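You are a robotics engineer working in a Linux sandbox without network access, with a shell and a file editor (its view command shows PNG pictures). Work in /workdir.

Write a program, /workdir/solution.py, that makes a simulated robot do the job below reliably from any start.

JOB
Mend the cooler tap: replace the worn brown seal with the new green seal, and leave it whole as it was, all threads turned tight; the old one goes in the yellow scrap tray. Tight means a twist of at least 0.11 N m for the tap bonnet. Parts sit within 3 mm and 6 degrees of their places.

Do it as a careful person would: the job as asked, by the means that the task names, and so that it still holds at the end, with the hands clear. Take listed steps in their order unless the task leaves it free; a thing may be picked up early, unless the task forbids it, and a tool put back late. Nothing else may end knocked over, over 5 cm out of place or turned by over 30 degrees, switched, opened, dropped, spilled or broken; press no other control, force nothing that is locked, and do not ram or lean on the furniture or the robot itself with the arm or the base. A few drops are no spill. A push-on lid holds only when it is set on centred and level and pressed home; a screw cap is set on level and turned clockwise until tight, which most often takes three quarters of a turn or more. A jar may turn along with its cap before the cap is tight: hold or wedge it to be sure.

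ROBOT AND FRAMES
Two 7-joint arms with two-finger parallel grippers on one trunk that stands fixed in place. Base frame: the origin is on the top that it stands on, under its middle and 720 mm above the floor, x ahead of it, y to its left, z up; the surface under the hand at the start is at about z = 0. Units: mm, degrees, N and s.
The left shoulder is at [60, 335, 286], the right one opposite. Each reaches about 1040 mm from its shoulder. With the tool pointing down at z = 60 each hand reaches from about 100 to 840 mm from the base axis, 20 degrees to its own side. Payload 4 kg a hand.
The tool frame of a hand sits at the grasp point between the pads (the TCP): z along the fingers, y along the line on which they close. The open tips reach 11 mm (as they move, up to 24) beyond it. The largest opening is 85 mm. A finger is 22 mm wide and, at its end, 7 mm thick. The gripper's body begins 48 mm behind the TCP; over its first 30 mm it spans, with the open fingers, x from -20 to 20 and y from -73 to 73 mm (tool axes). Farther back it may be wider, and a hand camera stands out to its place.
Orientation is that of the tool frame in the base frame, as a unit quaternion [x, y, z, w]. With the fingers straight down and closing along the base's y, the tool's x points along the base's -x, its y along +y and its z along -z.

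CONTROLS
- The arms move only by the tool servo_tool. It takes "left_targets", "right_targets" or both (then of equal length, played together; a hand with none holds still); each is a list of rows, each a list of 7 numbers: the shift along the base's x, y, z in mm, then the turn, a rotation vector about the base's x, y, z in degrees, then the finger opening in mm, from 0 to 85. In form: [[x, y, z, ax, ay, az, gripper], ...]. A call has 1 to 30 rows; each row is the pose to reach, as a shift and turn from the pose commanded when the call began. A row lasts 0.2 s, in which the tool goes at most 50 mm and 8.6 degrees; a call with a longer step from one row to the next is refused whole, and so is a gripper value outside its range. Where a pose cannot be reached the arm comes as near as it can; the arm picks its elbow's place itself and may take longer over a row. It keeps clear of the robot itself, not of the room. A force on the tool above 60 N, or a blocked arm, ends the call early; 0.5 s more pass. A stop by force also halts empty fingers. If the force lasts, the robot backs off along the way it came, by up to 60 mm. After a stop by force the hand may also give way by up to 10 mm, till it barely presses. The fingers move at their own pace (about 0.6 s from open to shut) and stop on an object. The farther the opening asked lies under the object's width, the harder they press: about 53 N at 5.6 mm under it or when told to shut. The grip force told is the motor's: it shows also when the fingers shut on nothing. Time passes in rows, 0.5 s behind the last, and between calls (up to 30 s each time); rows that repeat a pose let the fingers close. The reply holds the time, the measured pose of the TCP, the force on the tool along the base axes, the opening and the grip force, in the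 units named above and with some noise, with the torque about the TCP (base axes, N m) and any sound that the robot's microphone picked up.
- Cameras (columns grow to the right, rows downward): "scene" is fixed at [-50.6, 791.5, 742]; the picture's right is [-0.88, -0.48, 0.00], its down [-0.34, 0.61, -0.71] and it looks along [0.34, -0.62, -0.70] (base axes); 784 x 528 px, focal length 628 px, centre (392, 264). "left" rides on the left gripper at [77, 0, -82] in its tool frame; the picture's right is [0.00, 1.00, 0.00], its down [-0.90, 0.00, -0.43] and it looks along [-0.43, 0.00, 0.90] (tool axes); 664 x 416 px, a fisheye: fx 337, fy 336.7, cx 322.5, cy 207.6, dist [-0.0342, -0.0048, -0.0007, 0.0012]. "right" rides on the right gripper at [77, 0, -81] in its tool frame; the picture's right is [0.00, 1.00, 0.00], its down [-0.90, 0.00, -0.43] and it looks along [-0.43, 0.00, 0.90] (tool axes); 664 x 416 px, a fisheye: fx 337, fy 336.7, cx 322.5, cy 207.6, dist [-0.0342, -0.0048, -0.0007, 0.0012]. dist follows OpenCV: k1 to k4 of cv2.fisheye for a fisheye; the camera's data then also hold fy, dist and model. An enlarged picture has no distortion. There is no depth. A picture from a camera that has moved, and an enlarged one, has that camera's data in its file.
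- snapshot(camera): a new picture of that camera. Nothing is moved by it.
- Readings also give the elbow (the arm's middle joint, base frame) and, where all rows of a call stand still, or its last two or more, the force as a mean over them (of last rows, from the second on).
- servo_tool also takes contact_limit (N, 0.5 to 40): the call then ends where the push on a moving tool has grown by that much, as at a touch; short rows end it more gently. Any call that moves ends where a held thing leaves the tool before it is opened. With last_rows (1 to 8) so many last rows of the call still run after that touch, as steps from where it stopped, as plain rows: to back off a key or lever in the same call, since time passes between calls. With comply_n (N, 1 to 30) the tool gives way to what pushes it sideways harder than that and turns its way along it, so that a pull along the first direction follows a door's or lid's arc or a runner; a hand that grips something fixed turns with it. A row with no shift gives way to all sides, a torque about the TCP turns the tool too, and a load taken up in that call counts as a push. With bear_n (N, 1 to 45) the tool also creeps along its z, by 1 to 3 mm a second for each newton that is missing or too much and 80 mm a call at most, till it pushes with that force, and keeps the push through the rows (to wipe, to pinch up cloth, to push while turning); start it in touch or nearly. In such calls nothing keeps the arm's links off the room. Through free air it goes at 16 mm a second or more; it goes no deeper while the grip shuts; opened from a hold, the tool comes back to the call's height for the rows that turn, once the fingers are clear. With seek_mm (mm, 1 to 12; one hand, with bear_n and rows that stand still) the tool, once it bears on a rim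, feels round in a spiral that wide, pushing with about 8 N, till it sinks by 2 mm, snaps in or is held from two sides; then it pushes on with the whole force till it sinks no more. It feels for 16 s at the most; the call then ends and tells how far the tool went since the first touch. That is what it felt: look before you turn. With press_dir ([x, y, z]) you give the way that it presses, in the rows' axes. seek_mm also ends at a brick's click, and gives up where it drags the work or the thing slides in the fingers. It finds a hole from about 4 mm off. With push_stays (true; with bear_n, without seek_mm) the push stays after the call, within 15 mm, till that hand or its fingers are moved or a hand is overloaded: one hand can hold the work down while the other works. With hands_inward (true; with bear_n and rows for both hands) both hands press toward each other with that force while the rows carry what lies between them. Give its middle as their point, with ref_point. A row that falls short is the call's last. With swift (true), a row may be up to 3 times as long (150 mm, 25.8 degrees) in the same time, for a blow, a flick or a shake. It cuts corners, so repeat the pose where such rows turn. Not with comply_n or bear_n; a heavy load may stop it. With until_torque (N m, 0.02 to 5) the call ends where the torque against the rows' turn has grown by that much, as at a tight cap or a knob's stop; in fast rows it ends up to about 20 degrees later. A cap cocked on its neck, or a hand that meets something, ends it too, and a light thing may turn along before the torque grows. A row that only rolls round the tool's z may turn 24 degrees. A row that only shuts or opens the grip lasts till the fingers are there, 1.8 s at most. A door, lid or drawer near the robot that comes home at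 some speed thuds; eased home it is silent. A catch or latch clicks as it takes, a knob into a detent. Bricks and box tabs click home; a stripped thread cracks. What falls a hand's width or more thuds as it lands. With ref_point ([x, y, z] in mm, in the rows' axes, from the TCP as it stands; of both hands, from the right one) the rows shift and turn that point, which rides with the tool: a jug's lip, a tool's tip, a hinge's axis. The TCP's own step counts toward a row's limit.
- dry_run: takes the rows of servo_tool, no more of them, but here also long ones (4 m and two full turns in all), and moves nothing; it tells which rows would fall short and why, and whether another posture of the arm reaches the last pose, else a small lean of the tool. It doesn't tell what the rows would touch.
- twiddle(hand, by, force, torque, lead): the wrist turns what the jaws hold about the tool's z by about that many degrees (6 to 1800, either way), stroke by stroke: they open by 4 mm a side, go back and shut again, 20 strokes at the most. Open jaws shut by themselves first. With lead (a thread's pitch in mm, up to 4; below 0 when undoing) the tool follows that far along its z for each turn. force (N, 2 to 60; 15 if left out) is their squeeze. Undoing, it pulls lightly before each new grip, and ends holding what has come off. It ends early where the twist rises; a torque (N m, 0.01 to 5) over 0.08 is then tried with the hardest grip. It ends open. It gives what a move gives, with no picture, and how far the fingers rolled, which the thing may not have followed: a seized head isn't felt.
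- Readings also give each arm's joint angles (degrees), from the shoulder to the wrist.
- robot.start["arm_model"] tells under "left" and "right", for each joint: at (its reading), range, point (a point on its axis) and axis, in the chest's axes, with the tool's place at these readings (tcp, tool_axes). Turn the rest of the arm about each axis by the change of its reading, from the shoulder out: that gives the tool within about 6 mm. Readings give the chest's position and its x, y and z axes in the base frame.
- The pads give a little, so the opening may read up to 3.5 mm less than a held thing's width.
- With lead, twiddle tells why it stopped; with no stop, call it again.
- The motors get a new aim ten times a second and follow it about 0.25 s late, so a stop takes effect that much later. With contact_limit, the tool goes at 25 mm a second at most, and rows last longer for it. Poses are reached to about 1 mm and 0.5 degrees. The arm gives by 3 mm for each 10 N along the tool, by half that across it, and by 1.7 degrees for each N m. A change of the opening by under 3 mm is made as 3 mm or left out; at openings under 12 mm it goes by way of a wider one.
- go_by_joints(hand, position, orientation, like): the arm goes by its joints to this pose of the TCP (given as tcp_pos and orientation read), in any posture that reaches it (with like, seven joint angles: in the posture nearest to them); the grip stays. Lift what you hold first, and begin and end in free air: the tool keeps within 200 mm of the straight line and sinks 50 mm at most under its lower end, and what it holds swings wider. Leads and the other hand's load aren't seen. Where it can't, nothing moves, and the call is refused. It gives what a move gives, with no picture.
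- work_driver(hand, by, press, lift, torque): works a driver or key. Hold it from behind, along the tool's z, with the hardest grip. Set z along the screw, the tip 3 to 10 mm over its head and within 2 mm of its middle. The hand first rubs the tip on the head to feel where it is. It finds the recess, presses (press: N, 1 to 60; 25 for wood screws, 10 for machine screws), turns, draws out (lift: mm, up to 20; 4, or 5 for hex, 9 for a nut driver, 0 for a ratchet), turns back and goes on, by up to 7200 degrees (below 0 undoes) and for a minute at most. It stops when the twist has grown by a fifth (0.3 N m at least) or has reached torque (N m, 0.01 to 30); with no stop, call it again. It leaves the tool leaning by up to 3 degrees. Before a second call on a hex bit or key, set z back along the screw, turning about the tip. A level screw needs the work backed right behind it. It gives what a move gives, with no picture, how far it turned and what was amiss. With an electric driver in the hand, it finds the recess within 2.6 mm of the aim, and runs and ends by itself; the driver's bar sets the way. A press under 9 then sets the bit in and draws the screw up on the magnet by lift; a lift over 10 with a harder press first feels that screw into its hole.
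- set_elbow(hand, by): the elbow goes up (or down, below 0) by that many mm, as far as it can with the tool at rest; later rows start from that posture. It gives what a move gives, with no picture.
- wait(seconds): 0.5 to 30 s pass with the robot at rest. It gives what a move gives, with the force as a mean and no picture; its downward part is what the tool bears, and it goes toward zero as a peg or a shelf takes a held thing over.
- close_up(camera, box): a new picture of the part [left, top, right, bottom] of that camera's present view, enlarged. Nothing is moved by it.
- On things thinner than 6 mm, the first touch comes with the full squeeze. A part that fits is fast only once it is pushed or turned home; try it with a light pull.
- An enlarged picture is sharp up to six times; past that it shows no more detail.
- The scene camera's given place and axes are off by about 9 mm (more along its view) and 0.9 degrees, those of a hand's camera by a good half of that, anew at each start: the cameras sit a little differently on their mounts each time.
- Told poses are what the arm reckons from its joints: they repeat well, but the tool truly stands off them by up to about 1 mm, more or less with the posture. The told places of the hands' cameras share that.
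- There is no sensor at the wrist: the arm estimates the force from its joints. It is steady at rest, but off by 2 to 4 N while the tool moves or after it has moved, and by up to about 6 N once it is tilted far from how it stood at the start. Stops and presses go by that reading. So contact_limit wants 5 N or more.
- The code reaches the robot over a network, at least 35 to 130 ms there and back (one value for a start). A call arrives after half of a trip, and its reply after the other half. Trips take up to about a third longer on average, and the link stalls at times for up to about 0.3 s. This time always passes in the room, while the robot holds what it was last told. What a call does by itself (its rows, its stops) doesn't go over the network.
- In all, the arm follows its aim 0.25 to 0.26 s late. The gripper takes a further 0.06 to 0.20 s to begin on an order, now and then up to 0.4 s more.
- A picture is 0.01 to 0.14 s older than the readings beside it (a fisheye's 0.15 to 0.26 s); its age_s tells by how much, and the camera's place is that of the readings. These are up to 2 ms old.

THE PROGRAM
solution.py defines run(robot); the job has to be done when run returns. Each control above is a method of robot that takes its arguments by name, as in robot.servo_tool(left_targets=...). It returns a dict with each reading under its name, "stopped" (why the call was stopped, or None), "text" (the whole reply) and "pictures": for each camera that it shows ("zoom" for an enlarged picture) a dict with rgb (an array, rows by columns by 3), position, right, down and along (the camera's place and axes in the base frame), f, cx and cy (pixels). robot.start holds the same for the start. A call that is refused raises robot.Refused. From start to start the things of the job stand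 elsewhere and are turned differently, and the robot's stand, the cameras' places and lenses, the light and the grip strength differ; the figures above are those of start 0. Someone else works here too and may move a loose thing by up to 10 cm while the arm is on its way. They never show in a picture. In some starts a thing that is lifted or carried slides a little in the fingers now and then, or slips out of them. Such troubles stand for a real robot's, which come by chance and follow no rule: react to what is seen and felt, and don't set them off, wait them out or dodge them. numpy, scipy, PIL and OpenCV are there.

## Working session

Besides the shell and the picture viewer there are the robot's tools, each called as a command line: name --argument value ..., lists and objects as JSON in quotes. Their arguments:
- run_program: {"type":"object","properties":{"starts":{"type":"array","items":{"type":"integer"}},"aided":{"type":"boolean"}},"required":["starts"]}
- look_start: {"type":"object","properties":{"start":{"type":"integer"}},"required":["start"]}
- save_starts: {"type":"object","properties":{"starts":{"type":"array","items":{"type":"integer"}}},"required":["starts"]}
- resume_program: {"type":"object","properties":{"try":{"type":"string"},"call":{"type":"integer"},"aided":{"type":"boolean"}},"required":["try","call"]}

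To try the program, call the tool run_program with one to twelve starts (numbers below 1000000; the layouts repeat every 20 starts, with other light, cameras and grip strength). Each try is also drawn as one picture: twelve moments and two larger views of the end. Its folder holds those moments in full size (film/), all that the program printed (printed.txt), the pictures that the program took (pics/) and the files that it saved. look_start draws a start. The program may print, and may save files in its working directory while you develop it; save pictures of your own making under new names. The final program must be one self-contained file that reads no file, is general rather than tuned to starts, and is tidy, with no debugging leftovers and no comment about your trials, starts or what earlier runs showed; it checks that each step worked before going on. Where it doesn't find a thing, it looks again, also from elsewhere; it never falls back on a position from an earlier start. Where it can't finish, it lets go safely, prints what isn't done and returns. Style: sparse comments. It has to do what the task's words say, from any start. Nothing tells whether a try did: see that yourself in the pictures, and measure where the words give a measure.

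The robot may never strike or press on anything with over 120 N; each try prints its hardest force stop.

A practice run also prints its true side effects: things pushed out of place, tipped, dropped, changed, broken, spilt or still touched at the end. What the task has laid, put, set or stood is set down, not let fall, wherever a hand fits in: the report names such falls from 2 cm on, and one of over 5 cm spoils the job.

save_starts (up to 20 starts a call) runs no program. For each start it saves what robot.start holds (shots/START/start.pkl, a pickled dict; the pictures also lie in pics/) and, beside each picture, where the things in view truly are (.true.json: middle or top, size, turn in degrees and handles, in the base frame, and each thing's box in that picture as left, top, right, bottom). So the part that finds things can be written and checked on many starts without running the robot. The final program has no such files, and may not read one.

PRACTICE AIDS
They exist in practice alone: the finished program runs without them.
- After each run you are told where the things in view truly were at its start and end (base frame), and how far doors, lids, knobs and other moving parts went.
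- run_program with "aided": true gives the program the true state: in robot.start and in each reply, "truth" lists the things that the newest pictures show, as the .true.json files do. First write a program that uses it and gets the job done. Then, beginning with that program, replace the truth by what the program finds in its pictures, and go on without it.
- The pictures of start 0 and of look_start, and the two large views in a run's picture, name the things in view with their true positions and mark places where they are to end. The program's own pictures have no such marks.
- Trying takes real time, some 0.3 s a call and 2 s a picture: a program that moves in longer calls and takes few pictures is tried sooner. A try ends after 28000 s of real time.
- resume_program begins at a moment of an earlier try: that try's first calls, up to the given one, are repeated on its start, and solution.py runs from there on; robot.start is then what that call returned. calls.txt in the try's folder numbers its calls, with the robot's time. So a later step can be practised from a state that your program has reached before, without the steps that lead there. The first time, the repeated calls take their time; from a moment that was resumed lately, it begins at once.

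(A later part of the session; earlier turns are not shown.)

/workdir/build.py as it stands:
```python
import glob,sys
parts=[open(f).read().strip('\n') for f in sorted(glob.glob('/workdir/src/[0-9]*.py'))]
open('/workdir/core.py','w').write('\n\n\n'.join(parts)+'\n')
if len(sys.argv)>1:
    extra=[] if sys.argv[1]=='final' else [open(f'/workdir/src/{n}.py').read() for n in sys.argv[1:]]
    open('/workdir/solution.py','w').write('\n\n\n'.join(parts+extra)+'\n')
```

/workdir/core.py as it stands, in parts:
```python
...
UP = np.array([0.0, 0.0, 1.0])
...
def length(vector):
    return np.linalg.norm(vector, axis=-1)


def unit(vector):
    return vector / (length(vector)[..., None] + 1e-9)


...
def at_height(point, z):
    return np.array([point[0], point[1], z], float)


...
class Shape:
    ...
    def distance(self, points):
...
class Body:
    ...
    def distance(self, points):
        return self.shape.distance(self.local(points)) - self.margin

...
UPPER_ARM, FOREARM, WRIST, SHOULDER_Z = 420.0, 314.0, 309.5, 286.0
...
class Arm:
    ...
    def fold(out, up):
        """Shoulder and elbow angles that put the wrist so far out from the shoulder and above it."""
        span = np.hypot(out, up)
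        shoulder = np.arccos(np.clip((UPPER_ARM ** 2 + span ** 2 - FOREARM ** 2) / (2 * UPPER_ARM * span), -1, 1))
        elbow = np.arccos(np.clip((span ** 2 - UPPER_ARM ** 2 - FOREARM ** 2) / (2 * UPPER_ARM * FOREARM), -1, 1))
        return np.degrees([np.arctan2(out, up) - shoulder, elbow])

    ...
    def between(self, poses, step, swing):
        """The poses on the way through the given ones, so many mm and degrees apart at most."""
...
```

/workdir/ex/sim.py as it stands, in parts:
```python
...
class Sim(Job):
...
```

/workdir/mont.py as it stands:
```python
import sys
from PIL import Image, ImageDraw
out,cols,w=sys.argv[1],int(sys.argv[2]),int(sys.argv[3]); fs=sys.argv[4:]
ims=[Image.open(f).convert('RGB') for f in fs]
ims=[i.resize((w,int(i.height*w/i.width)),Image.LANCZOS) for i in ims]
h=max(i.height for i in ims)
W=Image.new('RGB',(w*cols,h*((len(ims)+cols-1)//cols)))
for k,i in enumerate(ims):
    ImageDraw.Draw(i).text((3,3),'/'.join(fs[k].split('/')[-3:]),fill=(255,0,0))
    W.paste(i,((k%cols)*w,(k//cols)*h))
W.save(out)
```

```bash
cd /workdir; sed -n 430,841p src/70_job.py; sed -n 170,216p runs/044_start271/calls.txt; ls runs/044_start271/pics | grep png | tail -60
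```

```text
        part.body, part.on_tap = None, False

    def holding(self):
        return self.arm.read("grip_width") > 2.5

    def check_held(self):
        if not self.holding():
            raise Dropped(f"the {self.held.part.name} is not in the fingers")

    def pick(self, arms, grips, spots=()):
        """Take a part from the table; False if none of the grips will do."""
        for _, arm, grip in self.plans(arms, grips, spots)[:6]:
            self.use(arm)
            arm.opening = grip.opening
            if self.room.travel(arm, grip.pose.hover(), then=[grip.pose.backed(NEARBY), grip.pose]):
                break
        else:
            return False
        part = grip.part
        part.failed.append(grip.pose)
        self.sight(grip, 15)
        if arm.go(grip.pose.hover(), grip.pose.backed(NEARBY), step=5, contact_limit=15):
            raise Trouble(f"the hand met something over the {part.name}")
        self.sight(grip, 5)
        arm.settle(grip.pose.backed(NEARBY))
        self.close_on(grip)
        self.hold(grip, arm.pose)
        arm.go(grip.pose.raised(10), grip.pose.raised(10).backed(NEARBY), grip.pose.hover(), step=25)
        self.check_held()
        part.failed.pop()
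        return True

    def sight(self, grip, reach):
        """Look at the part again and aim the grip anew."""
        part, before = grip.part, grip.part.body
        part.last_seen = part.centre
        self.still()
        part.body = body = self.track(part, self.arm.snapshot(), reach)
        if body is None:
            raise Trouble(f"the {part.name} is not as it was")
        spin, old = part.spin(before, body), grip.pose
        grip.pose = Pose(part.centre + turn(spin * UP) @ (old.p - part.last_seen), old.yaw + spin, old.tilt)
        if not grip.pose.near(old, 2, 3) \
                and self.room.access(self.arm, [grip.pose], grip.opening, [body], tight=grip.tight)[0] == np.inf:
            raise Trouble(f"the {part.name} needs another grip")

    def lower(self, pose, beyond):
        """Go down to the pose, or a little beyond, until a touch; gives how far above it that came."""
        arm = self.arm
        arm.go(pose.raised(-beyond), step=2.5, contact_limit=7)
        return arm.pose.p[2] - pose.p[2]

    def let_go(self, body, on_tap=False):
        grip = self.held
        self.check_held()
        self.held = None
        grip.part.body, grip.part.on_tap, grip.part.fell = body, on_tap, False
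        self.arm.grip(grip.opening)

    def set_down(self, spots, check=True):
        """Rest the held part on one of the spots; False if none can be reached."""
        arm, grip = self.arm, self.held
        options = self.placings(arm, grip, spots)
        for _, spot, pose in (self.foresee(grip, options, spots) if check and options else options)[:12]:
            if self.room.travel(arm, pose.hover(), then=[pose], grip=grip):
                break
        else:
            return False
        self.room.taken.append(spot)
        if check and not self.is_bare(spot):
            raise Trouble(f"the place for the {grip.part.name} is not free")
        arm.go(pose.raised(24))
        high = self.lower(pose, 12)
        if high < -11 or high > 12 and not check:
            raise Trouble(f"the {grip.part.name} does not meet the table where it should")
        self.let_go(grip.body(pose))
        arm.go(arm.pose.backed(NEARBY), pose.hover(), step=25)
        self.room.taken.pop()
        return True

    def is_bare(self, spot):
        self.still()
        view = self.arm.snapshot()
        disc = grid(np.arange(-45, 46, 3), np.arange(-45, 46, 3), [0])[:, :, 0] + spot
        seen = view.shows(disc) & (apart(disc, spot) < 45) & ~self.held.body(self.arm.pose).hides(disc, view.p, -5)
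        return (view.sample(view.mask("table"), disc)[seen] < 0.5).sum() < 30

    def put_aside(self, near=None):
        grip, spots = self.held, self.room.spots(self.worker, near=near)
        if not self.set_down(spots):
            grip.tilt = grip.pose.tilt
            if not self.set_down(spots):
                raise GiveUp(f"there is no room to put the {grip.part.name} down")

    def take_off(self, part):
        """Lift a part off the tap."""
        if part is self.bonnet:
            return self.unscrew()
        arm = self.worker
        pose = self.over_tap(part).raised(part.body.p[2] - part.seat)
        if part is self.paddle:
            pose = Pose(pose.p, pose.yaw + wrap(2 * (heading(part.body.R[:, 0]) - pose.yaw)) / 2)
            arm.go(pose.at(HOVER_Z))
        grip = Grip(part, part.body, pose, part.width)
        part.failed.append(pose)
        self.close_on(grip)
        part.failed.pop()
        self.hold(grip, arm.pose)
        arm.nudge(12, step=3)
        arm.go(arm.pose.at(HOVER_Z), step=15)
        self.check_held()

    def fetch(self, part):
        """Get the part upright into the working hand, shifting or righting it first if need be."""
        for _ in range(7):
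            if part.body is None:
                self.search(part)
            if part.on_tap:
                self.take_off(part)
                self.put_aside()
            elif part.body.upright and self.pick([self.worker], part.plain_grips(part.body, [0])):
                return
            else:
                self.shift(part)
                part.lose()
        raise Trouble(f"the {part.name} could not be righted")

    def pick_anyhow(self, part):
        """Take up a part that lies badly, if possible so that it is righted in setting it down."""
        body, spots = part.body, self.room.spots(self.worker, [part.body])
        handy = [(cost, spot) for cost, spot in spots if cost < 2 * AWKWARD]
        return not body.upright and self.pick(self.arms, part.righting_grips(body, RIGHTING_TILTS), handy) \
            or self.pick(self.arms, part.plain_grips(body, TILTS), spots) \
            or self.pick(self.arms, part.tight_grips(body, TILTS), spots)

    def shift(self, part, near=None):
        """Move a part that lies badly to a free place, or else the loose part that is in the way."""
        beside = [other for other in self.parts if other is not part and other.loose and not self.in_tray(other)
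                  and apart(other.centre, part.centre) < 70]
        if not any(self.pick_anyhow(one) for one in [part] + beside):
            part.lose()
            raise Trouble(f"the {part.name} lies where no hand can take it")
        self.put_aside(near)

    def insert(self, part, rest=0.0):
        """Lower the held part onto the tap until it rests so far above its seat."""
        arm, grip = self.arm, self.held
        pose = self.over_tap(part)
        pose = grip.placing(self.room.stand.p + (part.seat + rest) * UP, pose.yaw)
        if part is self.paddle:
            pose = grip.placing(self.seated(part).p, pose.yaw + wrap(heading(self.room.stand.R[:, 0])
                                                                     - heading(grip.body(pose).R[:, 0])))
        entry = 64 if part.shape is SEAL else 101
        above = pose.raised(entry - part.seat - rest + 8)
        arm.go(above.at(max(above.p[2], HOVER_Z)))
        arm.go(above, step=5, contact_limit=10)
        arm.settle(above)
        high = self.lower(pose, 8)
        if high > 9 or part is self.bonnet:
            arm.play([np.zeros(6)] * 5, bear_n=8, seek_mm=4)
            high = arm.pose.p[2] - pose.p[2]
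        if high > 9:
            raise Trouble(f"the {part.name} does not go onto the tap")
        return pose

    def confirm(self, part, within=3.0):
        """Draw the open hand up and see that the part sits in its seat."""
        self.arm.go(self.arm.pose.at(HOVER_Z), step=20)
        part.last_seen = self.room.stand.p
        if not self.seen_on_tap(part) or part.body.p[2] > part.seat + within:
            raise Trouble(f"the {part.name} is not in its seat")

    def strokes(self):
        """The widest range of rolls, up to 240 degrees, that the hand can turn through on the bonnet."""
        arm, rolls = self.arm, np.arange(-130, 131, 10)
        point = self.room.stand.p + 82 * UP
        costs = self.room.cost(arm, [arm.rolled(point, roll) for roll in rolls], 56, self.tap_bodies())
        runs = [(j - i, -costs[i:j + 1].max(), i, j) for i, j in itertools.combinations(range(len(rolls)), 2)
                if 4 <= j - i <= 24 and np.isfinite(costs[i:j + 1]).all()]
        if not runs:
            raise GiveUp("there is no room to turn the bonnet")
        _, _, i, j = max(runs)
        return float(rolls[i]), float(rolls[j])

    def regrip(self, roll):
        """Open the hand, roll it round the bonnet and grip again."""
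        arm, part = self.arm, self.bonnet
        arm.grip(54)
        arm.nudge(0, roll - arm.roll(arm.pose), swing=20)
        arm.go(arm.rolled(at_height(self.room.stand.p, part.body.p[2] + part.grip), roll))
        if abs(arm.grip(0) - part.width) > 3.5:
            raise Trouble("the fingers missed the bonnet")

    def stroke(self, by, **options):
        """Turn the bonnet, following its thread; True if the twist stopped it."""
        arm, part = self.arm, self.bonnet
        before, rise = arm.roll(arm.pose), max(PITCH * by / 360, part.seat - part.body.p[2])
        stopped = arm.nudge(rise, by, **options)
        part.body.p[2] = min(part.body.p[2] + rise * (arm.roll(arm.pose) - before) / by, part.seat + THREAD)
        return stopped

    def twist(self):
        """Turn the gripped bonnet on by small steps and let go; gives the twist that it withstood."""
        def bear(roll):
            self.arm.play([(0, 0, 0, 0, 0, roll)] * 5)
            return float(self.arm.read("torque")[2])

        rest = held = bear(0)
        for _ in range(7):
            if held - rest < 3 * TIGHT:
                held = bear(-2)
        self.arm.grip(54)
        return held - bear(0)

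    # ------------------------------------------------------------ the steps

    def remove(self, part):
        if part.body is None:
            self.search(part)
        if part.on_tap:
            self.over_tap(part)
            if part is self.spring:
                self.measure_axis(RIM, 0, [part.body, self.old_seal.body])
            elif part.home is None:
                if part is self.paddle:
                    self.measure_axis(HEAD, 0, spins=[UP])
                else:
                    self.measure_axis(BONNET, part.seat, [self.old_seal.body])
                part.home = self.room.stand
            self.take_off(part)
            self.put_aside()
        elif part.body.bottom > 2:
            self.shift(part)
            self.search(part)

    def unscrew(self):
        arm, part = self.worker, self.bonnet
        self.over_tap(part)
        first, last = self.strokes()
        pose = arm.rolled(part.body.world(part.grip * UP), first)
        arm.go(pose.at(HOVER_Z))
        self.close_on(Grip(part, part.body, pose, part.width))
        for _ in range(int(2200 / (last - first))):
            self.stroke(last - first, swing=20)
            if part.body.p[2] > part.seat + THREAD - 0.5:
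                pose = arm.pose
                arm.nudge(6, contact_limit=7)
                if arm.pose.p[2] > pose.p[2] + 3:
                    self.hold(Grip(part, part.body, pose, part.width), pose)
                    arm.go(arm.pose.at(HOVER_Z), step=15)
                    self.check_held()
                    return
                arm.go(pose)
            self.regrip(first)
        raise Trouble("the bonnet does not come off")

    def in_tray(self, part):
        tray = self.room.tray
        return tray is not None and tray.shape is TRAY and part.loose \
            and (np.abs(tray.local(part.centre)[:2]) < [52, 37]).all()

    def scrap(self):
        part = self.old_seal
        for _ in range(6):
            if part.body is None:
                self.search(part)
            if part.on_tap:
                self.over_tap(part)
                self.measure_axis(RIM, 0, [part.body])
                self.take_off(part)
            else:
                self.find_tray()
                if self.in_tray(part) and (not part.fell or len(part.failed) > 2):
                    return
                if not self.pick(self.arms, part.plain_grips(part.body, TILTS), self.tray_spot()):
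                    if not self.in_tray(part):
                        self.shift(part, (self.room.stand.p + self.room.tray.p) / 2)
                        part.lose()
                        continue
                    if not self.pick_anyhow(part):
                        return
            self.find_tray()
            if not self.set_down(self.tray_spot(), check=False):
                self.put_aside((self.room.stand.p + self.room.tray.p) / 2)
                continue
            part.last_seen = part.centre
            part.body = self.track(part, self.find_tray(), 15)
            if self.in_tray(part):
                return
        raise GiveUp("the worn seal cannot be brought to the tray")

    def tray_spot(self):
        return [(0, self.room.tray.p + 4 * UP)]

    def install(self, part):
        self.fetch(part)
        self.insert(part)
        self.let_go(self.seated(part), True)
        self.confirm(part)

    def screw_on(self):
        arm, part = self.worker, self.bonnet
        self.fetch(part)
        self.insert(part, THREAD)
        first, last = self.strokes()
        start = arm.roll(arm.pose)
        arm.nudge(0, min(first - start, -30), bear_n=6, until_torque=0.7)
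        self.let_go(self.seated(part, THREAD + PITCH * (arm.roll(arm.pose) - start) / 360), True)
        for count in range(int(1500 / (last - first)) + 8):
            self.regrip(last - 4 * (count % 4))
            stopped = self.stroke(first - arm.roll(arm.pose), swing=10, until_torque=0.35)
            if stopped or part.body.p[2] < part.seat + 0.1:
                self.regrip(max(arm.roll(arm.pose), first + 20))
                twist = self.twist()
                if twist > TIGHT + TWIST_DOUBT:
                    self.confirm(part)
                    print(f"the bonnet withstands {twist:.2f} N m")
                    return
        raise Trouble("the bonnet does not get tight")

    def press_paddle(self):
        arm, part = self.worker, self.paddle
        self.fetch(part)
        self.insert(part)
        home = arm.heard("snap")
        for depth, push in ((18, {"contact_limit": 30}), (18, {"contact_limit": 40}), (8, {"bear_n": 45})):
            if not home:
                arm.nudge(-depth, step=1.5, **push)
                home = arm.heard("snap")
        self.let_go(self.seated(part), True)
        home = home and not arm.heard("pop")
        self.confirm(part, 2.0)
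        if abs(wrap(heading(part.body.R[:, 0]) - heading(self.room.stand.R[:, 0]))) > 4:
            raise Trouble("the paddle points the wrong way")
        if not home:
            raise Trouble("the paddle did not click home")

    def abandon(self):
        """Count the held part as lost, here."""
        self.held.part.last_seen, self.held.part.fell = self.arm.pose.p, True
        self.arm.opening, self.held = self.held.opening, None

    def recover(self, trouble):
        """Get the hand free and empty after a step that went wrong."""
        arm = self.arm
        if arm is None:
            if self.worker is not None:
                self.use(self.worker)
            return
        if self.held is not None and (isinstance(trouble, Dropped) or not self.holding()):
            self.abandon()
            arm.call("wait", seconds=2.0)
        if self.held is None:
            arm.grip(max(arm.opening, float(arm.read("grip_width")) + 14) if arm.read("grip_width") < 70 else 85)
        pose = arm.pose
        if pose.p[2] < HOVER_Z - 20:
            with contextlib.suppress(OutOfReach, Blocked):
                arm.go(pose.backed(NEARBY), pose.hover(), step=5, contact_limit=30)
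            if self.held is not None and length(arm.pose.p - pose.p) < 10:
                self.abandon()
                raise Trouble("the gripped part is fast in its place")
        if isinstance(trouble, OutOfReach):
            arm.unwind()
        if self.held is not None:
            self.put_aside()

    def attempt(self, step):
        trouble = None
        for _ in range(14):
            try:
                if trouble is not None:
                    self.recover(trouble)
                return step()
            except (Trouble, self.robot.Refused) as error:
                trouble = error
                print(f"{error}; trying again")
        raise GiveUp(str(trouble))

    def stop_safely(self):
        try:
            if self.held is not None:
                self.lower(self.arm.pose.at(20), 0)
                self.held = None
            if self.arm is not None:
                self.recover(None)
                self.withdraw()
        except (Trouble, GiveUp, self.robot.Refused) as error:
            print(f"the hand could not be drawn back: {error}")

    def run(self):
        steps = [("find the tap", self.survey),
                 ("find the tray and the new seal", self.take_stock),
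                 ("pull the paddle", lambda: self.remove(self.paddle)),
                 ("unscrew the bonnet", lambda: self.remove(self.bonnet)),
                 ("take the spring out", lambda: self.remove(self.spring)),
                 ("scrap the worn seal", self.scrap),
                 ("put the new seal in", lambda: self.install(self.new_seal)),
                 ("put the spring in", lambda: self.install(self.spring)),
                 ("screw the bonnet tight", self.screw_on),
                 ("press the paddle on", self.press_paddle)]
        for done, (name, step) in enumerate(steps):
            try:
                self.attempt(step)
            except GiveUp as reason:
                print(f"Stopped: {reason}. Not done: {', '.join(name for name, _ in steps[done:])}.")
                break
            print(f"done: {name}")
        self.stop_safely()


def run(robot):
    Job(robot).run()
170 276.0 s servo_tool
171 276.8 s servo_tool
172 277.0 s snapshot
173 277.1 s close_up
174 282.2 s servo_tool
175 283.1 s servo_tool
176 283.2 s snapshot
177 283.3 s close_up
178 285.9 s servo_tool
179 287.1 s servo_tool
180 288.4 s servo_tool
181 291.2 s servo_tool
182 292.4 s servo_tool
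183 294.9 s servo_tool
184 295.1 s dry_run
185 297.1 s servo_tool
186 299.7 s wait
187 300.9 s servo_tool
188 301.1 s dry_run
189 302.3 s servo_tool
190 303.6 s servo_tool
191 304.8 s servo_tool
192 306.0 s servo_tool
193 306.8 s servo_tool
194 306.9 s snapshot
195 307.1 s close_up
196 307.4 s dry_run
197 308.9 s servo_tool
198 309.7 s servo_tool
199 309.8 s snapshot
200 310.6 s close_up
201 311.5 s dry_run
202 313.3 s servo_tool
203 314.1 s servo_tool
204 314.2 s snapshot
205 314.4 s close_up
206 314.6 s dry_run
207 318.2 s servo_tool
208 319.0 s servo_tool
209 319.2 s snapshot
210 319.3 s close_up
211 319.5 s dry_run
212 325.7 s servo_tool
213 326.6 s servo_tool
214 326.7 s snapshot
215 326.8 s close_up
216 350.6 s dry_run
012_right.png
017_right.png
021_right.png
026_right.png
031_right.png
035_right.png
040_right.png
041_zoom.png
046_right.png
051_right.png
052_zoom.png
060_right.png
061_zoom.png
079_right.png
092_right.png
093_zoom.png
135_right.png
148_right.png
149_zoom.png
161_right.png
173_right.png
174_zoom.png
186_right.png
197_right.png
198_zoom.png
202_right.png
203_zoom.png
207_right.png
208_zoom.png
226_right.png
227_zoom.png
231_right.png
232_zoom.png
237_right.png
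238_zoom.png
242_right.png
243_zoom.png
247_right.png
248_zoom.png
260_left.png
264_left.png
268_left.png
272_left.png
278_left.png
282_left.png
286_left.png
287_zoom.png
290_left.png
291_zoom.png
302_left.png
309_left.png
315_left.png
322_left.png
327_left.png
340_left.png
346_left.png
351_left.png
357_left.png
366_left.png
374_left.png
```

```bash
cd /workdir; cat src/20_shapes.py | sed -n 1,188p; python3 mont.py m0.png 3 1500 runs/044_start271/pics/{226_right,248_zoom,286_left,287_zoom,302_left,309_left}.png; cat > solution.py <<'E'
def run(robot):
    print(robot.start["text"])
E
```

```text
# ---------------------------------------------------------------- shapes

BOX_EDGES = [(np.roll([1.0, 0, 0], k), np.roll([0.0, a, b], k)) for k in range(3) for a in (-1, 1) for b in (-1, 1)]


class Shape:
    """Drums (radius, z0, z1) on the z axis, boxes (low, high) and the rings (radius, z) that show as edges.

    Ribs are rings that show only where they face the eye; the bore is a drum cut out from above.
    """

    def __init__(self, drums=(), boxes=(), rings=None, ribs=(), rounding=0.0, bore=None):
        self.drums, self.ribs, self.rounding, self.bore = list(drums), list(ribs), rounding, bore
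        self.boxes = [np.array(box, float) for box in boxes]
        self.rings = [(r, z) for r, *ends in self.drums for z in ends] if rings is None else list(rings)
        self.hull, self.core = self.corners(self.drums, 0), self.corners(self.drums[:1], 2.5)

    def corners(self, drums, inset):
        """Points on the rims of the drums and at the corners of the boxes, so far inside them."""
        points = [(r - inset) * direction(a) + z * UP for r, z0, z1 in drums
                  for z in np.linspace(z0 + inset, z1 - inset, 3) for a in range(0, 360, 30)]
        points += [p for low, high in self.boxes for p in itertools.product(*zip(low + inset, high - inset))]
        return np.array(points)

    def distance(self, points):
        radial = np.hypot(points[..., 0], points[..., 1])
        gaps = [np.stack([radial - r, np.abs(points[..., 2] - (z0 + z1) / 2) - (z1 - z0) / 2], -1)
                for r, z0, z1 in self.drums]
        gaps += [np.abs(points - (low + high) / 2) - (high - low) / 2 for low, high in self.boxes]
        gap = np.min([length(np.maximum(g, 0)) + np.minimum(g.max(-1), 0) for g in gaps], 0)
        if self.bore is not None:
            gap = np.maximum(gap, np.minimum(self.bore[0] - radial, points[..., 2] - self.bore[1]))
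        return gap

    def crosses(self, points, eye, shrink=0.25):
        """Which sight lines from the points to the eye pass through the shape."""
        ray = eye - points
        ray = np.where(np.abs(ray) < 1e-6, 1e-6, ray)
        hit = np.zeros(points.shape[:-1], bool)
        inset = shrink + 0.3 * self.rounding
        for low, high in self.boxes:
            a, b = (low + inset - points) / ray, (high - inset - points) / ray
            hit |= np.maximum(np.minimum(a, b).max(-1), 0) < np.minimum(np.maximum(a, b).min(-1), 1)
        square = (ray[..., :2] ** 2).sum(-1)
        middle = -(points[..., :2] * ray[..., :2]).sum(-1) / square
        for r, z0, z1 in self.drums:
            half = middle ** 2 - ((points[..., :2] ** 2).sum(-1) - (r - shrink) ** 2) / square
            half = np.sqrt(np.maximum(half, 0))
            a, b = (z0 + shrink - points[..., 2]) / ray[..., 2], (z1 - shrink - points[..., 2]) / ray[..., 2]
            enter = np.maximum(np.maximum(np.minimum(a, b), middle - half), 0)
            hit |= enter < np.minimum(np.minimum(np.maximum(a, b), middle + half), 1)
        if self.bore is not None:
            r, z0, z1 = self.bore
            mouth = points + ray * (z1 - points[..., 2:]) / ray[..., 2:]
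            hit &= (np.maximum(length(points[..., :2]), length(mouth[..., :2])) > r) | (points[..., 2] < z0)
        return hit

    def edges(self, eye, spacing):
        """Points and tangents of the edges that the eye can see."""
        points, tangents, lines = [], [], []
        for r, z in self.rings + self.ribs:
            angle = np.linspace(0, 2 * np.pi, max(8, int(2 * np.pi * r / spacing)), endpoint=False)
            if (r, z) in self.ribs:
                angle = angle[np.cos(angle) * eye[0] + np.sin(angle) * eye[1] > 0.6 * length(eye)]
            points.append(np.stack([r * np.cos(angle), r * np.sin(angle), np.full_like(angle, z)], -1))
            tangents.append(np.stack([-np.sin(angle), np.cos(angle), 0 * angle], -1))
        for r, z0, z1 in self.drums:
            if length(eye[:2]) > r:
                for side in (-1, 1):
                    limb = r * direction(heading(eye) + side * np.degrees(np.arccos(r / length(eye[:2]))))
                    lines.append((limb + z0 * UP, limb + z1 * UP))
        for low, high in self.boxes:
            half = (high - low) / 2 - self.rounding
            for along, outward in BOX_EDGES:
                middle = (low + high) / 2 + outward * half
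                if self.rounding:
                    facing = (outward * (eye - middle))[outward != 0]
                    if facing[0] * facing[1] > 0:
                        continue
                    normal = unit(np.cross(along, eye - middle))
                    middle = middle + self.rounding * normal * np.sign(normal @ outward)
                lines.append((middle - along * half, middle + along * half))
        for a, b in lines:
            count = max(1, int(length(b - a) / spacing))
            points.append(a + np.outer((np.arange(count) + 0.5) / count, b - a))
            tangents.append(np.tile(unit(b - a), (count, 1)))
        points, tangents = np.vstack(points), np.vstack(tangents)
        seen = ~self.crosses(points, eye)
        return points[seen], tangents[seen]


class Body:
    """A shape at a place; the margin is the room that the hand leaves round it."""

    def __init__(self, shape, p, R=np.eye(3), margin=1.2):
        self.shape, self.p, self.R, self.margin = shape, np.array(p, float), R, margin

    def local(self, points):
        return (points - self.p) @ self.R

    def world(self, points):
        return np.asarray(points, float) @ self.R.T + self.p

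    def distance(self, points):
        return self.shape.distance(self.local(points)) - self.margin

    @property
    def bottom(self):
        return self.world(self.shape.hull)[:, 2].min()

    @property
    def top(self):
        return self.world(self.shape.hull)[:, 2].max()

    @property
    def upright(self):
        return self.R[2, 2] > 0.97

    @property
    def level(self):
        return abs(self.R[2, 2]) > 0.97

    def turned(self, vector):
        """The body turned about its core."""
        pivot, R = self.world(self.shape.core.mean(0)), turn(vector)
        return Body(self.shape, pivot + R @ (self.p - pivot), R @ self.R)

    def gap(self, others):
        """How far it stands clear of the table and the other bodies."""
        points = self.world(np.vstack([self.shape.hull, self.shape.core]))
        return min([self.bottom] + [other.distance(points).min() + other.margin for other in others])

    def hides(self, points, eye, shrink=0.25):
        return self.shape.crosses(self.local(points), self.local(eye), shrink)


SEAL = Shape(drums=[(10.5, 0, 18), (3.6, 18, 58.5), (2.2, 58.5, 61)])
SPRING = Shape(drums=[(7.5, 0, 24)], rings=[(r, z) for r in (5.25, 7.5) for z in (0, 24)],
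               ribs=[(7.3, z) for z in np.arange(1.5, 24, 1.5)])
BONNET = Shape(drums=[(19.5, 0, 29.4), (18.5, 29.4, 34)],
               rings=[(15.5, 0), (19.4, 0), (19.4, 31), (18.6, 34), (4.2, 34.3)])
PADDLE = Shape(drums=[(10, 0.2, 19.1)], rounding=1.8,
               boxes=[[(4, -7.8, 4), (21.6, 7.8, 17.5)], [(20.7, -14.6, 0), (51.5, 14.6, 11)]])
TRAY = Shape(boxes=[[(-60, -45, 0), (60, 45, 4)], [(-60, -45, 0), (-56, 45, 25)], [(56, -45, 0), (60, 45, 25)],
                    [(-60, -45, 0), (60, -41, 25)], [(-60, 41, 0), (60, 45, 25)]])
ROUGH_TRAY = Shape(drums=[(70, 0, 25)])
STAND = Shape(drums=[(15.5, 10, 64)], bore=(11.25, 40, 64),
              boxes=[[(-70, -60, 0), (50, 60, 4)], [(-54, -30, 0), (-47, 30, 64)], [(-50, -8, 26), (0, 8, 43)]])
HEAD = Shape(drums=[(19.5, 52.3, 79.3), (18.8, 79.3, 86.3), (10, 87.2, 106.1)], rounding=1.8,
             rings=[(19.4, 53.1), (18.6, 85.3), (10, 87.2), (10, 106.1)], boxes=[box + 87 * UP for box in PADDLE.boxes])
TAP = Shape(drums=HEAD.drums, rings=HEAD.rings, rounding=1.8, boxes=HEAD.boxes + STAND.boxes[:1])
RIM = Shape(drums=[(15.5, 56, 64)], rings=[(11.25, 64), (15.5, 64)])
SHEET = Shape(boxes=[[(-30, -210, 0), (0, 210, 297)]])
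SHEET_PROP = Shape(boxes=[[(-195, -210, 0), (-130, 210, 265)], [(-130, -210, 0), (-70, 210, 135)]])
SHEET_LEAN = 26.5
WALL = Shape(boxes=[[(-600, -2000, 0), (0, 2000, 2000)]])
BINS = Shape(boxes=[[(-600, 440, 0), (120, 800, 90)], [(-600, -800, 0), (120, -440, 90)]])
COLUMN = Shape(drums=[(52, 0, 250), (72, 210, 350)])
UPRIGHT_ARM = Shape(drums=[(85, 250, 800)])
MAST = Shape(drums=[(50, 0, 110)], boxes=[[(-130, -35, 60), (55, 35, 150)], [(-200, -45, 150), (25, 45, 900)]])


def finger_tip(width):
    """How far the pads reach beyond the tool point at this opening."""
    return np.interp(width, [0, 20, 40, 60, 85], [23.5, 23.5, 22, 18.5, 11])


def hand_shape(width):
    """What the hand hides from its own camera."""
    tip, half = finger_tip(width), width / 2
    boxes = [[(-20, -73, -78), (20, 73, -45)]]
    for side in (-1, 1):
        for x, near, far, back in ((11, 0, 7.5, 0), (10, 5, 15, 4), (15, 5, 24, 22), (20, -4, 36, 38)):
            boxes.append(np.sort([(-x, side * (half + near), -50), (x, side * (half + far), tip - back)], 0))
    return Shape(boxes=boxes)


def hand_balls(width):
    """Balls (x, y, z, radius) in the tool's axes that cover the hand, its camera and the wrist."""
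    tip, half = finger_tip(width), width / 2
    balls = [(0, 0, -z, 46) for z in range(95, 320, 40)] + [(80, 0, -93, 32), (50, 0, -110, 25)]
    for side in (-1, 1):
        balls += [(45, side * 20, -165, 32), (0, side * (48 + width / 9), -68, 19),
                  (0, side * (half + 17), tip - 50, 15)]
        for x in (-1, 1):
            balls += [(7.5 * x, side * (half + 3.5), tip - 3.5, 3.5), (5 * x, side * (half + 7), tip - 14, 6.5),
                      (3 * x, side * (half + 9), tip - 30, 10), (10 * x, side * (half + 6), tip - 50, 10)]
    return np.array(balls, float)
```

View /workdir/m0.png

```text
read_image /workdir/m0.png failed: ret.returncode=1, ret.stderr=b'convert: the picture is 4500x3000 pixels; each side may be at most 4096\n'
```

resume_program --try "044_start271" --call 267

```text
start 271: the program ran to its end; ended at 432 s after 0 calls; force stops 0; side effects: ct seal is still touched; picture: runs/045_start271/film.png
truly, at the start (base frame, mm): new green seal middle [165.0, -83.0, 31.0], turned 141.0 degrees; tap bonnet middle [350.0, -62.0, 69.0], turned 0.0 degrees; blue tap paddle middle [350.0, -83.0, 97.0], turned 0.0 degrees; yellow scrap tray inside top [570.0, -42.0, 4.0], turned 0.0 degrees; cooler tap leaflet middle [337.0, 202.0, 133.0], turned 2.0 degrees; yellow scrap tray middle [570.0, -42.0, 13.0], turned 0.0 degrees
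truly, at the end (base frame, mm): new green seal middle [539.0, -246.0, 162.0], turned -154.0 degrees; tap spring middle [400.0, -319.0, 12.0], turned -45.0 degrees; tap bonnet middle [440.0, -201.0, 17.0], turned 63.0 degrees; blue tap paddle middle [329.0, -218.0, 10.0], turned -30.0 degrees; worn brown seal middle [571.0, -41.0, 35.0], turned -15.0 degrees; yellow scrap tray inside top [570.0, -42.0, 4.0], turned 0.0 degrees; yellow scrap tray middle [570.0, -42.0, 13.0], turned 0.0 degrees
time: 432.4
left_tcp_pos: [544.8, -233.3, 149.9]
left_orientation: [-0.407, 0.714, -0.283, -0.495]
left_ft_force: [0.3, -0.3, -0.4]
left_mean force: [0.4, -0.51, -0.28]
left_torque: [0.05, 0.18, 0.1]
left_grip_width: 16.8
left_grasp_force: 47.8
left_joint angles: [20.4, 80.6, -26.3, 31.8, -44.2, 79.7, 106.7]
left_elbow: [451.0, 191.0, 357.9]
right_tcp_pos: [505.0, -253.0, 1082.2]
right_orientation: [0.586, 0.051, 0.806, -0.07]
right_ft_force: [2.2, 0.8, 0.8]
right_mean force: [2.11, 0.72, 0.83]
right_torque: [-0.21, 0.22, 0.23]
right_grip_width: 28.8
right_grasp_force: 0.1
right_joint angles: [10.5, 2.0, 1.5, 24.9, -1.3, 45.1, 0.6]
right_elbow: [76.1, -333.1, 706.0]
left joints allow a turn about the tool's z of: [70.0, -280.0]
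the left upper arm leant on something, up to 24 N
chest position: [-0.1, -0.0, 285.7]
chest axes: [[1.0, 0.0, 0.0], [0.0, 1.0, 0.0], [0.0, 0.0, 1.0]]
hardest press of base, trunk or arm so far: 63 N
stops so far: 1
```

```bash
cd /workdir; python3 build.py final; cmp solution.py final_044.py && echo same; python3 mont.py m0.png 3 500 runs/044_start271/pics/{226_right,248_zoom,286_left,287_zoom,302_left,309_left}.png; cat ex/sim.py; cat ex/drops.py
```

```text
same
"""offline kinematic harness: planning only"""
import sys,pickle,json,glob,time,copy,io,contextlib; sys.path.insert(0,'/workdir')
import core
from core import *
np.set_printoptions(suppress=True,precision=1,linewidth=200)
class Refused(Exception): pass
class Fake:
    Refused=Refused
    def __init__(s,n):
        s.start=pickle.load(open(f'/workdir/shots/{n}/start.pkl','rb')); s.r={k:v for k,v in s.start.items() if k not in('pictures','arm_model')}; s.r['stopped']=None; s.r['text']=''
        s.T={}
        for f in glob.glob(f'/workdir/shots/{n}/pics/*.true.json'):
            d=json.load(open(f)); d=d if isinstance(d,list) else d.get('things',d)
            for t in d:
                if 'centre' in t: s.T[t['name']]=t
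        for h in('left','right'): s.r[h+'_joint angles']=[0]*7
        s.rows=0
    def servo_tool(s,**a):
        h='left' if 'left_targets' in a else 'right'; rows=np.array(a[h+'_targets']); r=rows[-1]; s.rows+=len(rows)+3
        assert len(rows)<=30
        s.r=dict(s.r); s.r[h+'_tcp_pos']=list(np.array(s.r[h+'_tcp_pos'])+r[:3])
        s.r[h+'_orientation']=(Rotation.from_rotvec(r[3:6],degrees=True)*Rotation.from_quat(s.r[h+'_orientation'])).as_quat()
        s.r[h+'_grip_width']=r[6] if r[6] else s.width
        return s.r
    def go_by_joints(s,hand,position,orientation,like):
        s.r=dict(s.r); s.r[hand+'_tcp_pos']=position; s.r[hand+'_orientation']=orientation; return s.r
    def dry_run(s,**a): return {}
    def wait(s,**a): return s.r
Arm.snapshot=lambda s:'view'
class Sim(Job):
    def __init__(s,n):
        super().__init__(Fake(n)); s.n=n; s.moves=[]; s.true={}
    def scene(s): return View(s.robot.start['pictures']['scene'])
    def calibrate(s,arm):
        arm.mount=np.zeros(6)
        for _,spot in s.room.spots(arm)[:1]: s.see(spot,200)
    def see(s,point,r):
        room=s.room; tap=np.array(s.robot.T['tap bonnet']['centre'])*[1,1,0]; R=turn((s.robot.T['blue tap paddle']['yaw']-90)*UP); L=(room.cells-tap)@R
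        ok=(apart(room.cells,point)<r)&(np.abs(L[...,1])<430)&(L[...,0]<350)&(L[...,0]>-450)
        for b in room.things()+[Body(COLUMN,a.base) for a in s.arms]+[Body(MAST,at_height(s.arms[0].chest,0))]: ok&=b.distance(room.cells+3*UP)>8
        for b in room.leaflet: ok&=(b.distance(room.cells+3*UP)>0)&~b.hides(room.cells,at_height(point,300))
        room.bare|=ok
    def find_tap(s,views):
        rough=s.room.stand.p
        T=s.robot.T; p=np.array(T['tap bonnet']['centre'])*[1,1,0]; R=turn((T['blue tap paddle']['yaw']-90)*UP)
        assert s.look_over(rough,(210,250))
        s.scene_error=rough-p
        for v in views: v.p=v.p-s.scene_error
        s.lay_out(Body(HEAD,p,R),views)
        t=T['new green seal']; s.new_seal.body=Body(SEAL,at_height(t['centre'],0))
        t=T.get('yellow scrap tray') or dict(centre=[183,-132],yaw=67); s.true_tray=Body(TRAY,at_height(t['centre'],0),turn(t['yaw']*UP))
        s.see(p,250); return True
    def find_tray(s):
        if not s.look_over(s.true_tray.p,(190,250)): raise GiveUp('tray unseen')
        s.room.tray=s.true_tray
    def track(s,part,wide,reach): return s.true.get(part) or part.body
    def search(s,part):
        part.body=s.true[part]; s.look_over(part.body.p,(220,280)); s.see(part.body.p,200)
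    def is_bare(s,spot): return True
    def lower(s,pose,beyond): s.arm.go(pose); return 0
    def close_on(s,grip):
        pose,part=grip.pose,grip.part
        s.arm.go(pose); s.robot.width=grip.width; s.arm.grip(0); s.true.pop(part,None); s.moves.append(('pick',part.name,s.arm.name,pose.p.round(),round(s.arm.roll(pose)),round(pose.tilt)))
    def let_go(s,body,on_tap=False):
        part=s.held.part
        if not on_tap: body=max(part.resting(body.world(part.middle),s.room.floor(body.p)),key=lambda b:np.trace(b.R.T@body.R) if part.shape is PADDLE else b.R[:,2]@body.R[:,2])
        s.moves.append(('put',body.p.round(),round(body.R[2,2],1),round(s.arm.pose.tilt))); super().let_go(body,on_tap); s.true[part]=body
    def measure_axis(s,*a,**k): return True
    def on_axis(s,part): return s.seated(part)
    def unscrew(s):
        s.strokes(); s.arm.opening=60; pose=s.over_tap(s.bonnet); g=Grip(s.bonnet,s.bonnet.body,pose,38.5); s.close_on(g); s.hold(g,pose); s.arm.go(pose.at(150))
    def screw_on(s): s.install(s.bonnet)
    def press_paddle(s): s.install(s.paddle)
    def attempt(s,step): return step()
def nominal(n):
    j=Sim(n); t=time.time(); out=io.StringIO()
    with contextlib.redirect_stdout(out):
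        try: j.run()
        except Trouble as e: print('Stopped TROUBLE',e)
    return n,j.worker.name,[l for l in out.getvalue().split('\n') if l.startswith('Stopped')],j.moves,round(time.time()-t)
if __name__=='__main__':
    from multiprocessing import Pool
    for n,w,stop,moves,t in Pool(2).imap(nominal,[int(a) for a in sys.argv[1:]] or range(20)):
        print(n,w,stop or 'ok',f'{t}s',len(moves),[(m[1][:2].astype(int).tolist(),m[3]) for m in moves if m[0]=='put' and m[1][2]<30][:9],[m[2][0]+str(m[-1]) for m in moves if m[0]=='pick' and (m[-1] or m[2]!=w)][:6])
from sim import *
def one(a):
    n,count,seed=a
    rng=np.random.default_rng(seed*100+n); j=Sim(n); res=[]
    with contextlib.redirect_stdout(io.StringIO()):
        j.survey(); j.remove(j.paddle); j.remove(j.bonnet); j.remove(j.spring); j.find_tray()
    j.old_seal.on_tap=False; j.old_seal.body=None
    base={p:p.body for p in j.parts}
    for k in range(count):
        j.held=None; j.use(j.worker); j.arm.rise(); j.arm.ready(); j.room.taken=[]
        for p in j.parts: p.body=base[p]; p.failed=[]; p.fell=False; j.true[p]=p.body
        part=j.parts[rng.integers(5)]; part.body=None
        while 1:
            goal=base[part].p if base[part] is not None else j.room.tray.p
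            pt=j.room.stand.p+(goal-j.room.stand.p)*rng.uniform()+np.r_[rng.normal(0,70,2),0]
            A=part.resting(pt,j.room.floor(pt)); b=A[rng.integers(len(A))]
            if part.shape is BONNET and rng.uniform()<.4: b=A[-1]
            R=b.R; H=b.world(part.shape.hull)
            if all(o.shape.distance(o.local(H)).min()>-.1 for o in j.room.things()+j.room.furniture(j.worker)): break
        j.true[part]=b; part.last_seen=pt; j.moves=[]; t=time.time()
        try:
            j.scrap() if part is j.old_seal else j.fetch(part); r='ok'
        except (Trouble,GiveUp) as e: r='FAIL '+str(e)
        res.append((n,part.name,pt[:2].round(),j.room.stand.local(pt)[:2].round(),round(R[2,2],1),round(heading(R[:,2])),r,[m[2][0]+str(m[-1]) if m[0]=='pick' else m[-1] for m in j.moves],round(time.time()-t)))
    return res
if __name__=='__main__':
    from multiprocessing import Pool
    count,seed=int(sys.argv[1]),int(sys.argv[2])
    for res in Pool(2).imap(one,[(int(n),count,seed) for n in sys.argv[3:] or (0,1,2,5,7,10)]):
        for r in res: print(*r,flush=True)
```

View /workdir/m0.png

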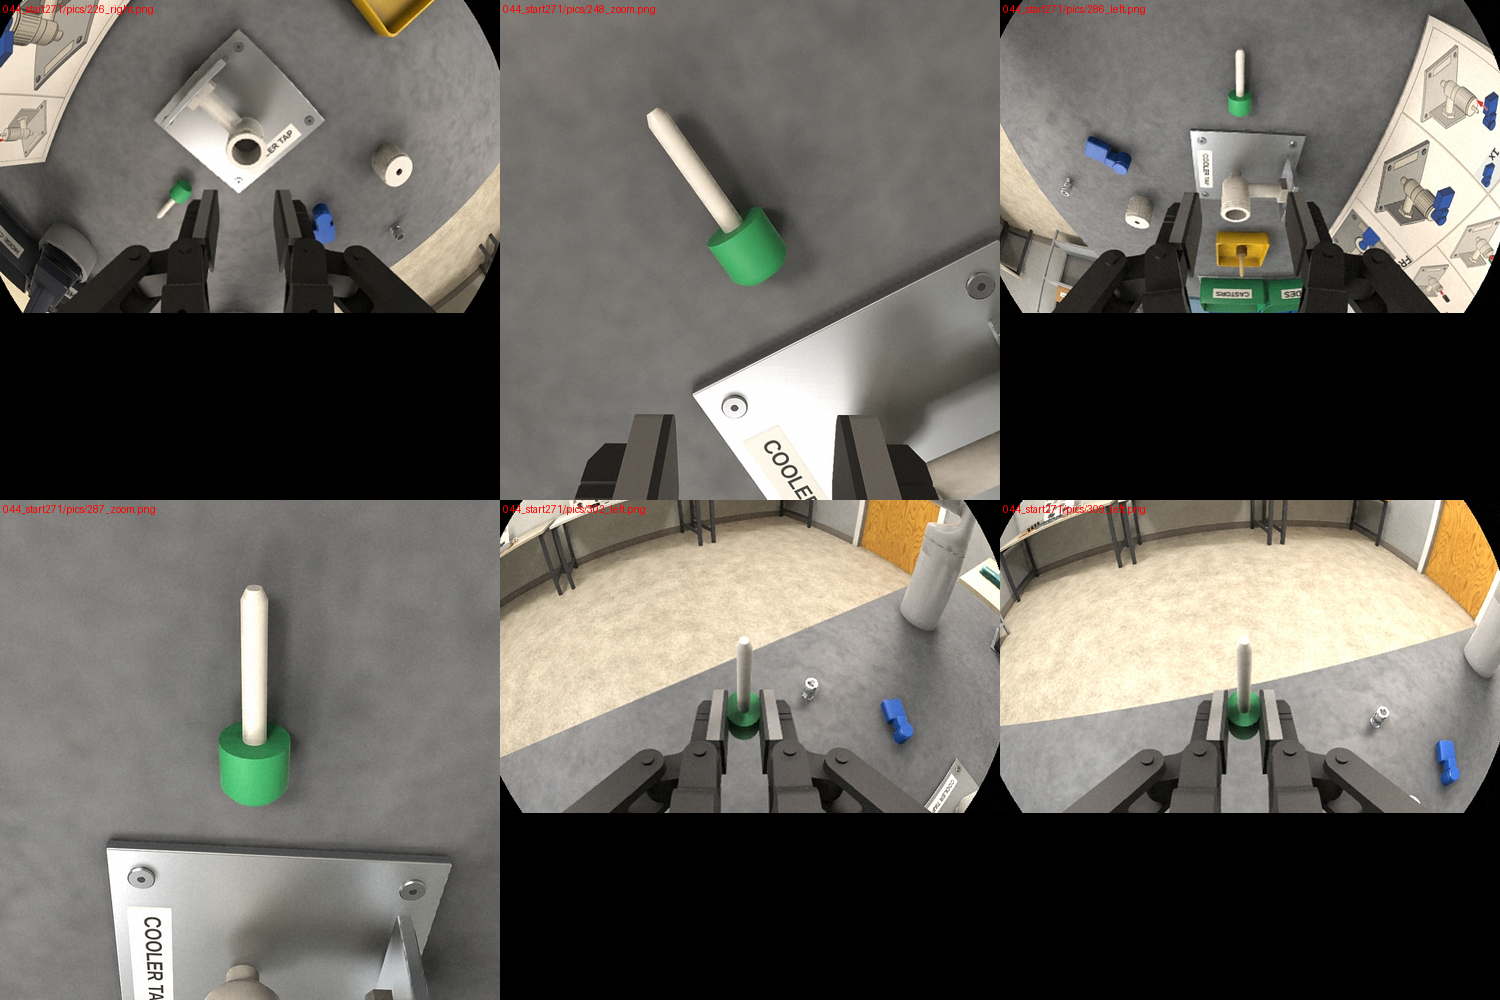

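```bash
cd /workdir; cat > ex/t20.py <<'E'
from sim import *
def one(n):
    j=Sim(n); log=[]
    old=Arm.go
    def go(arm,*poses,**k):
        if j.room.leaflet:
            way=arm.between([arm.pose,*poses],30,10)
            p,R=np.array([w.p for w in way]),np.array([w.R for w in way])
            wrist=p-WRIST*R[...,2]; sh=at_height(arm.base,SHOULDER_Z); reach=wrist-sh
            lean,bend=arm.fold(length(reach[:,:2]),reach[:,2]); l=np.radians(lean)[:,None]
            up=np.sin(l)*unit(reach*[1,1,0])+np.cos(l)*UP
            pts=sh+np.arange(0,421,60.)[None,:,None]*up[:,None]
            log.append((arm.name,np.min([b.distance(pts).min(0) for b in j.room.leaflet],0)))
        return old(arm,*poses,**k)
    Arm.go=go
    with contextlib.redirect_stdout(io.StringIO()): j.run()
    Arm.go=old
    return n,j.worker.name,{h:np.min([g for a,g in log if a==h],0).round() for h in {a for a,_ in log}},{a.name:round(min(b.distance(at_height(a.base,286)) for b in j.room.leaflet)) for a in j.arms}
from multiprocessing import Pool
for r in Pool(2).imap(one,range(20)): print(*r,flush=True)
E
cd ex; timeout 560 python3 t20.py; sed -n '/^def find_leaflet/,/^$/p' ../src/40_fit.py
```

```text
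0 right {'right': array([638., 592., 547., 505., 465., 428., 395., 364.])} {'left': 366, 'right': 638}
1 right {'right': array([448., 448., 443., 437., 431., 432., 433., 432.])} {'left': 491, 'right': 454}
2 right {'right': array([488., 485., 473., 464., 460., 459., 465., 477.])} {'left': 112, 'right': 502}
3 right {'right': array([576., 565., 552., 539., 527., 513., 500., 491.])} {'left': 165, 'right': 578}
4 right {'right': array([620., 571., 524., 478., 435., 394., 356., 324.])} {'left': 362, 'right': 620}
5 right {'right': array([706., 669., 633., 599., 568., 540., 515., 493.])} {'left': 440, 'right': 706}
6 right {'right': array([648., 611., 573., 537., 503., 472., 443., 420.])} {'left': 478, 'right': 650}
7 left {'left': array([603., 566., 533., 503., 477., 451., 429., 415.]), 'right': array([446., 447., 448., 447., 448., 457., 473., 495.])} {'left': 603, 'right': 446}
8 right {'right': array([659., 622., 583., 546., 512., 481., 455., 436.])} {'left': 467, 'right': 663}
9 left {'left': array([505., 488., 474., 460., 446., 437., 437., 444.])} {'left': 505, 'right': 426}
10 left {'left': array([458., 425., 397., 376., 362., 356., 359., 368.])} {'left': 458, 'right': 465}
11 right {'right': array([501., 494., 489., 486., 483., 478., 476., 477.])} {'left': 60, 'right': 501}
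12 right {'right': array([487., 467., 451., 438., 429., 424., 428., 438.])} {'left': 177, 'right': 487}
13 right {'right': array([623., 609., 594., 580., 565., 551., 534., 522.])} {'left': 206, 'right': 623}
14 right {'right': array([548., 510., 475., 442., 414., 393., 380., 376.])} {'left': 412, 'right': 548}
15 right {'right': array([689., 655., 622., 591., 562., 535., 511., 488.])} {'left': 447, 'right': 689}
16 right {'right': array([644., 632., 616., 600., 584., 568., 550., 536.])} {'left': 219, 'right': 648}
17 left {'left': array([514., 500., 487., 475., 462., 452., 449., 453.])} {'left': 514, 'right': 328}
18 right {'right': array([478., 463., 449., 439., 432., 431., 437., 449.])} {'left': 144, 'right': 481}
19 right {'right': array([622., 589., 555., 522., 491., 462., 435., 415.])} {'left': 505, 'right': 625}
```

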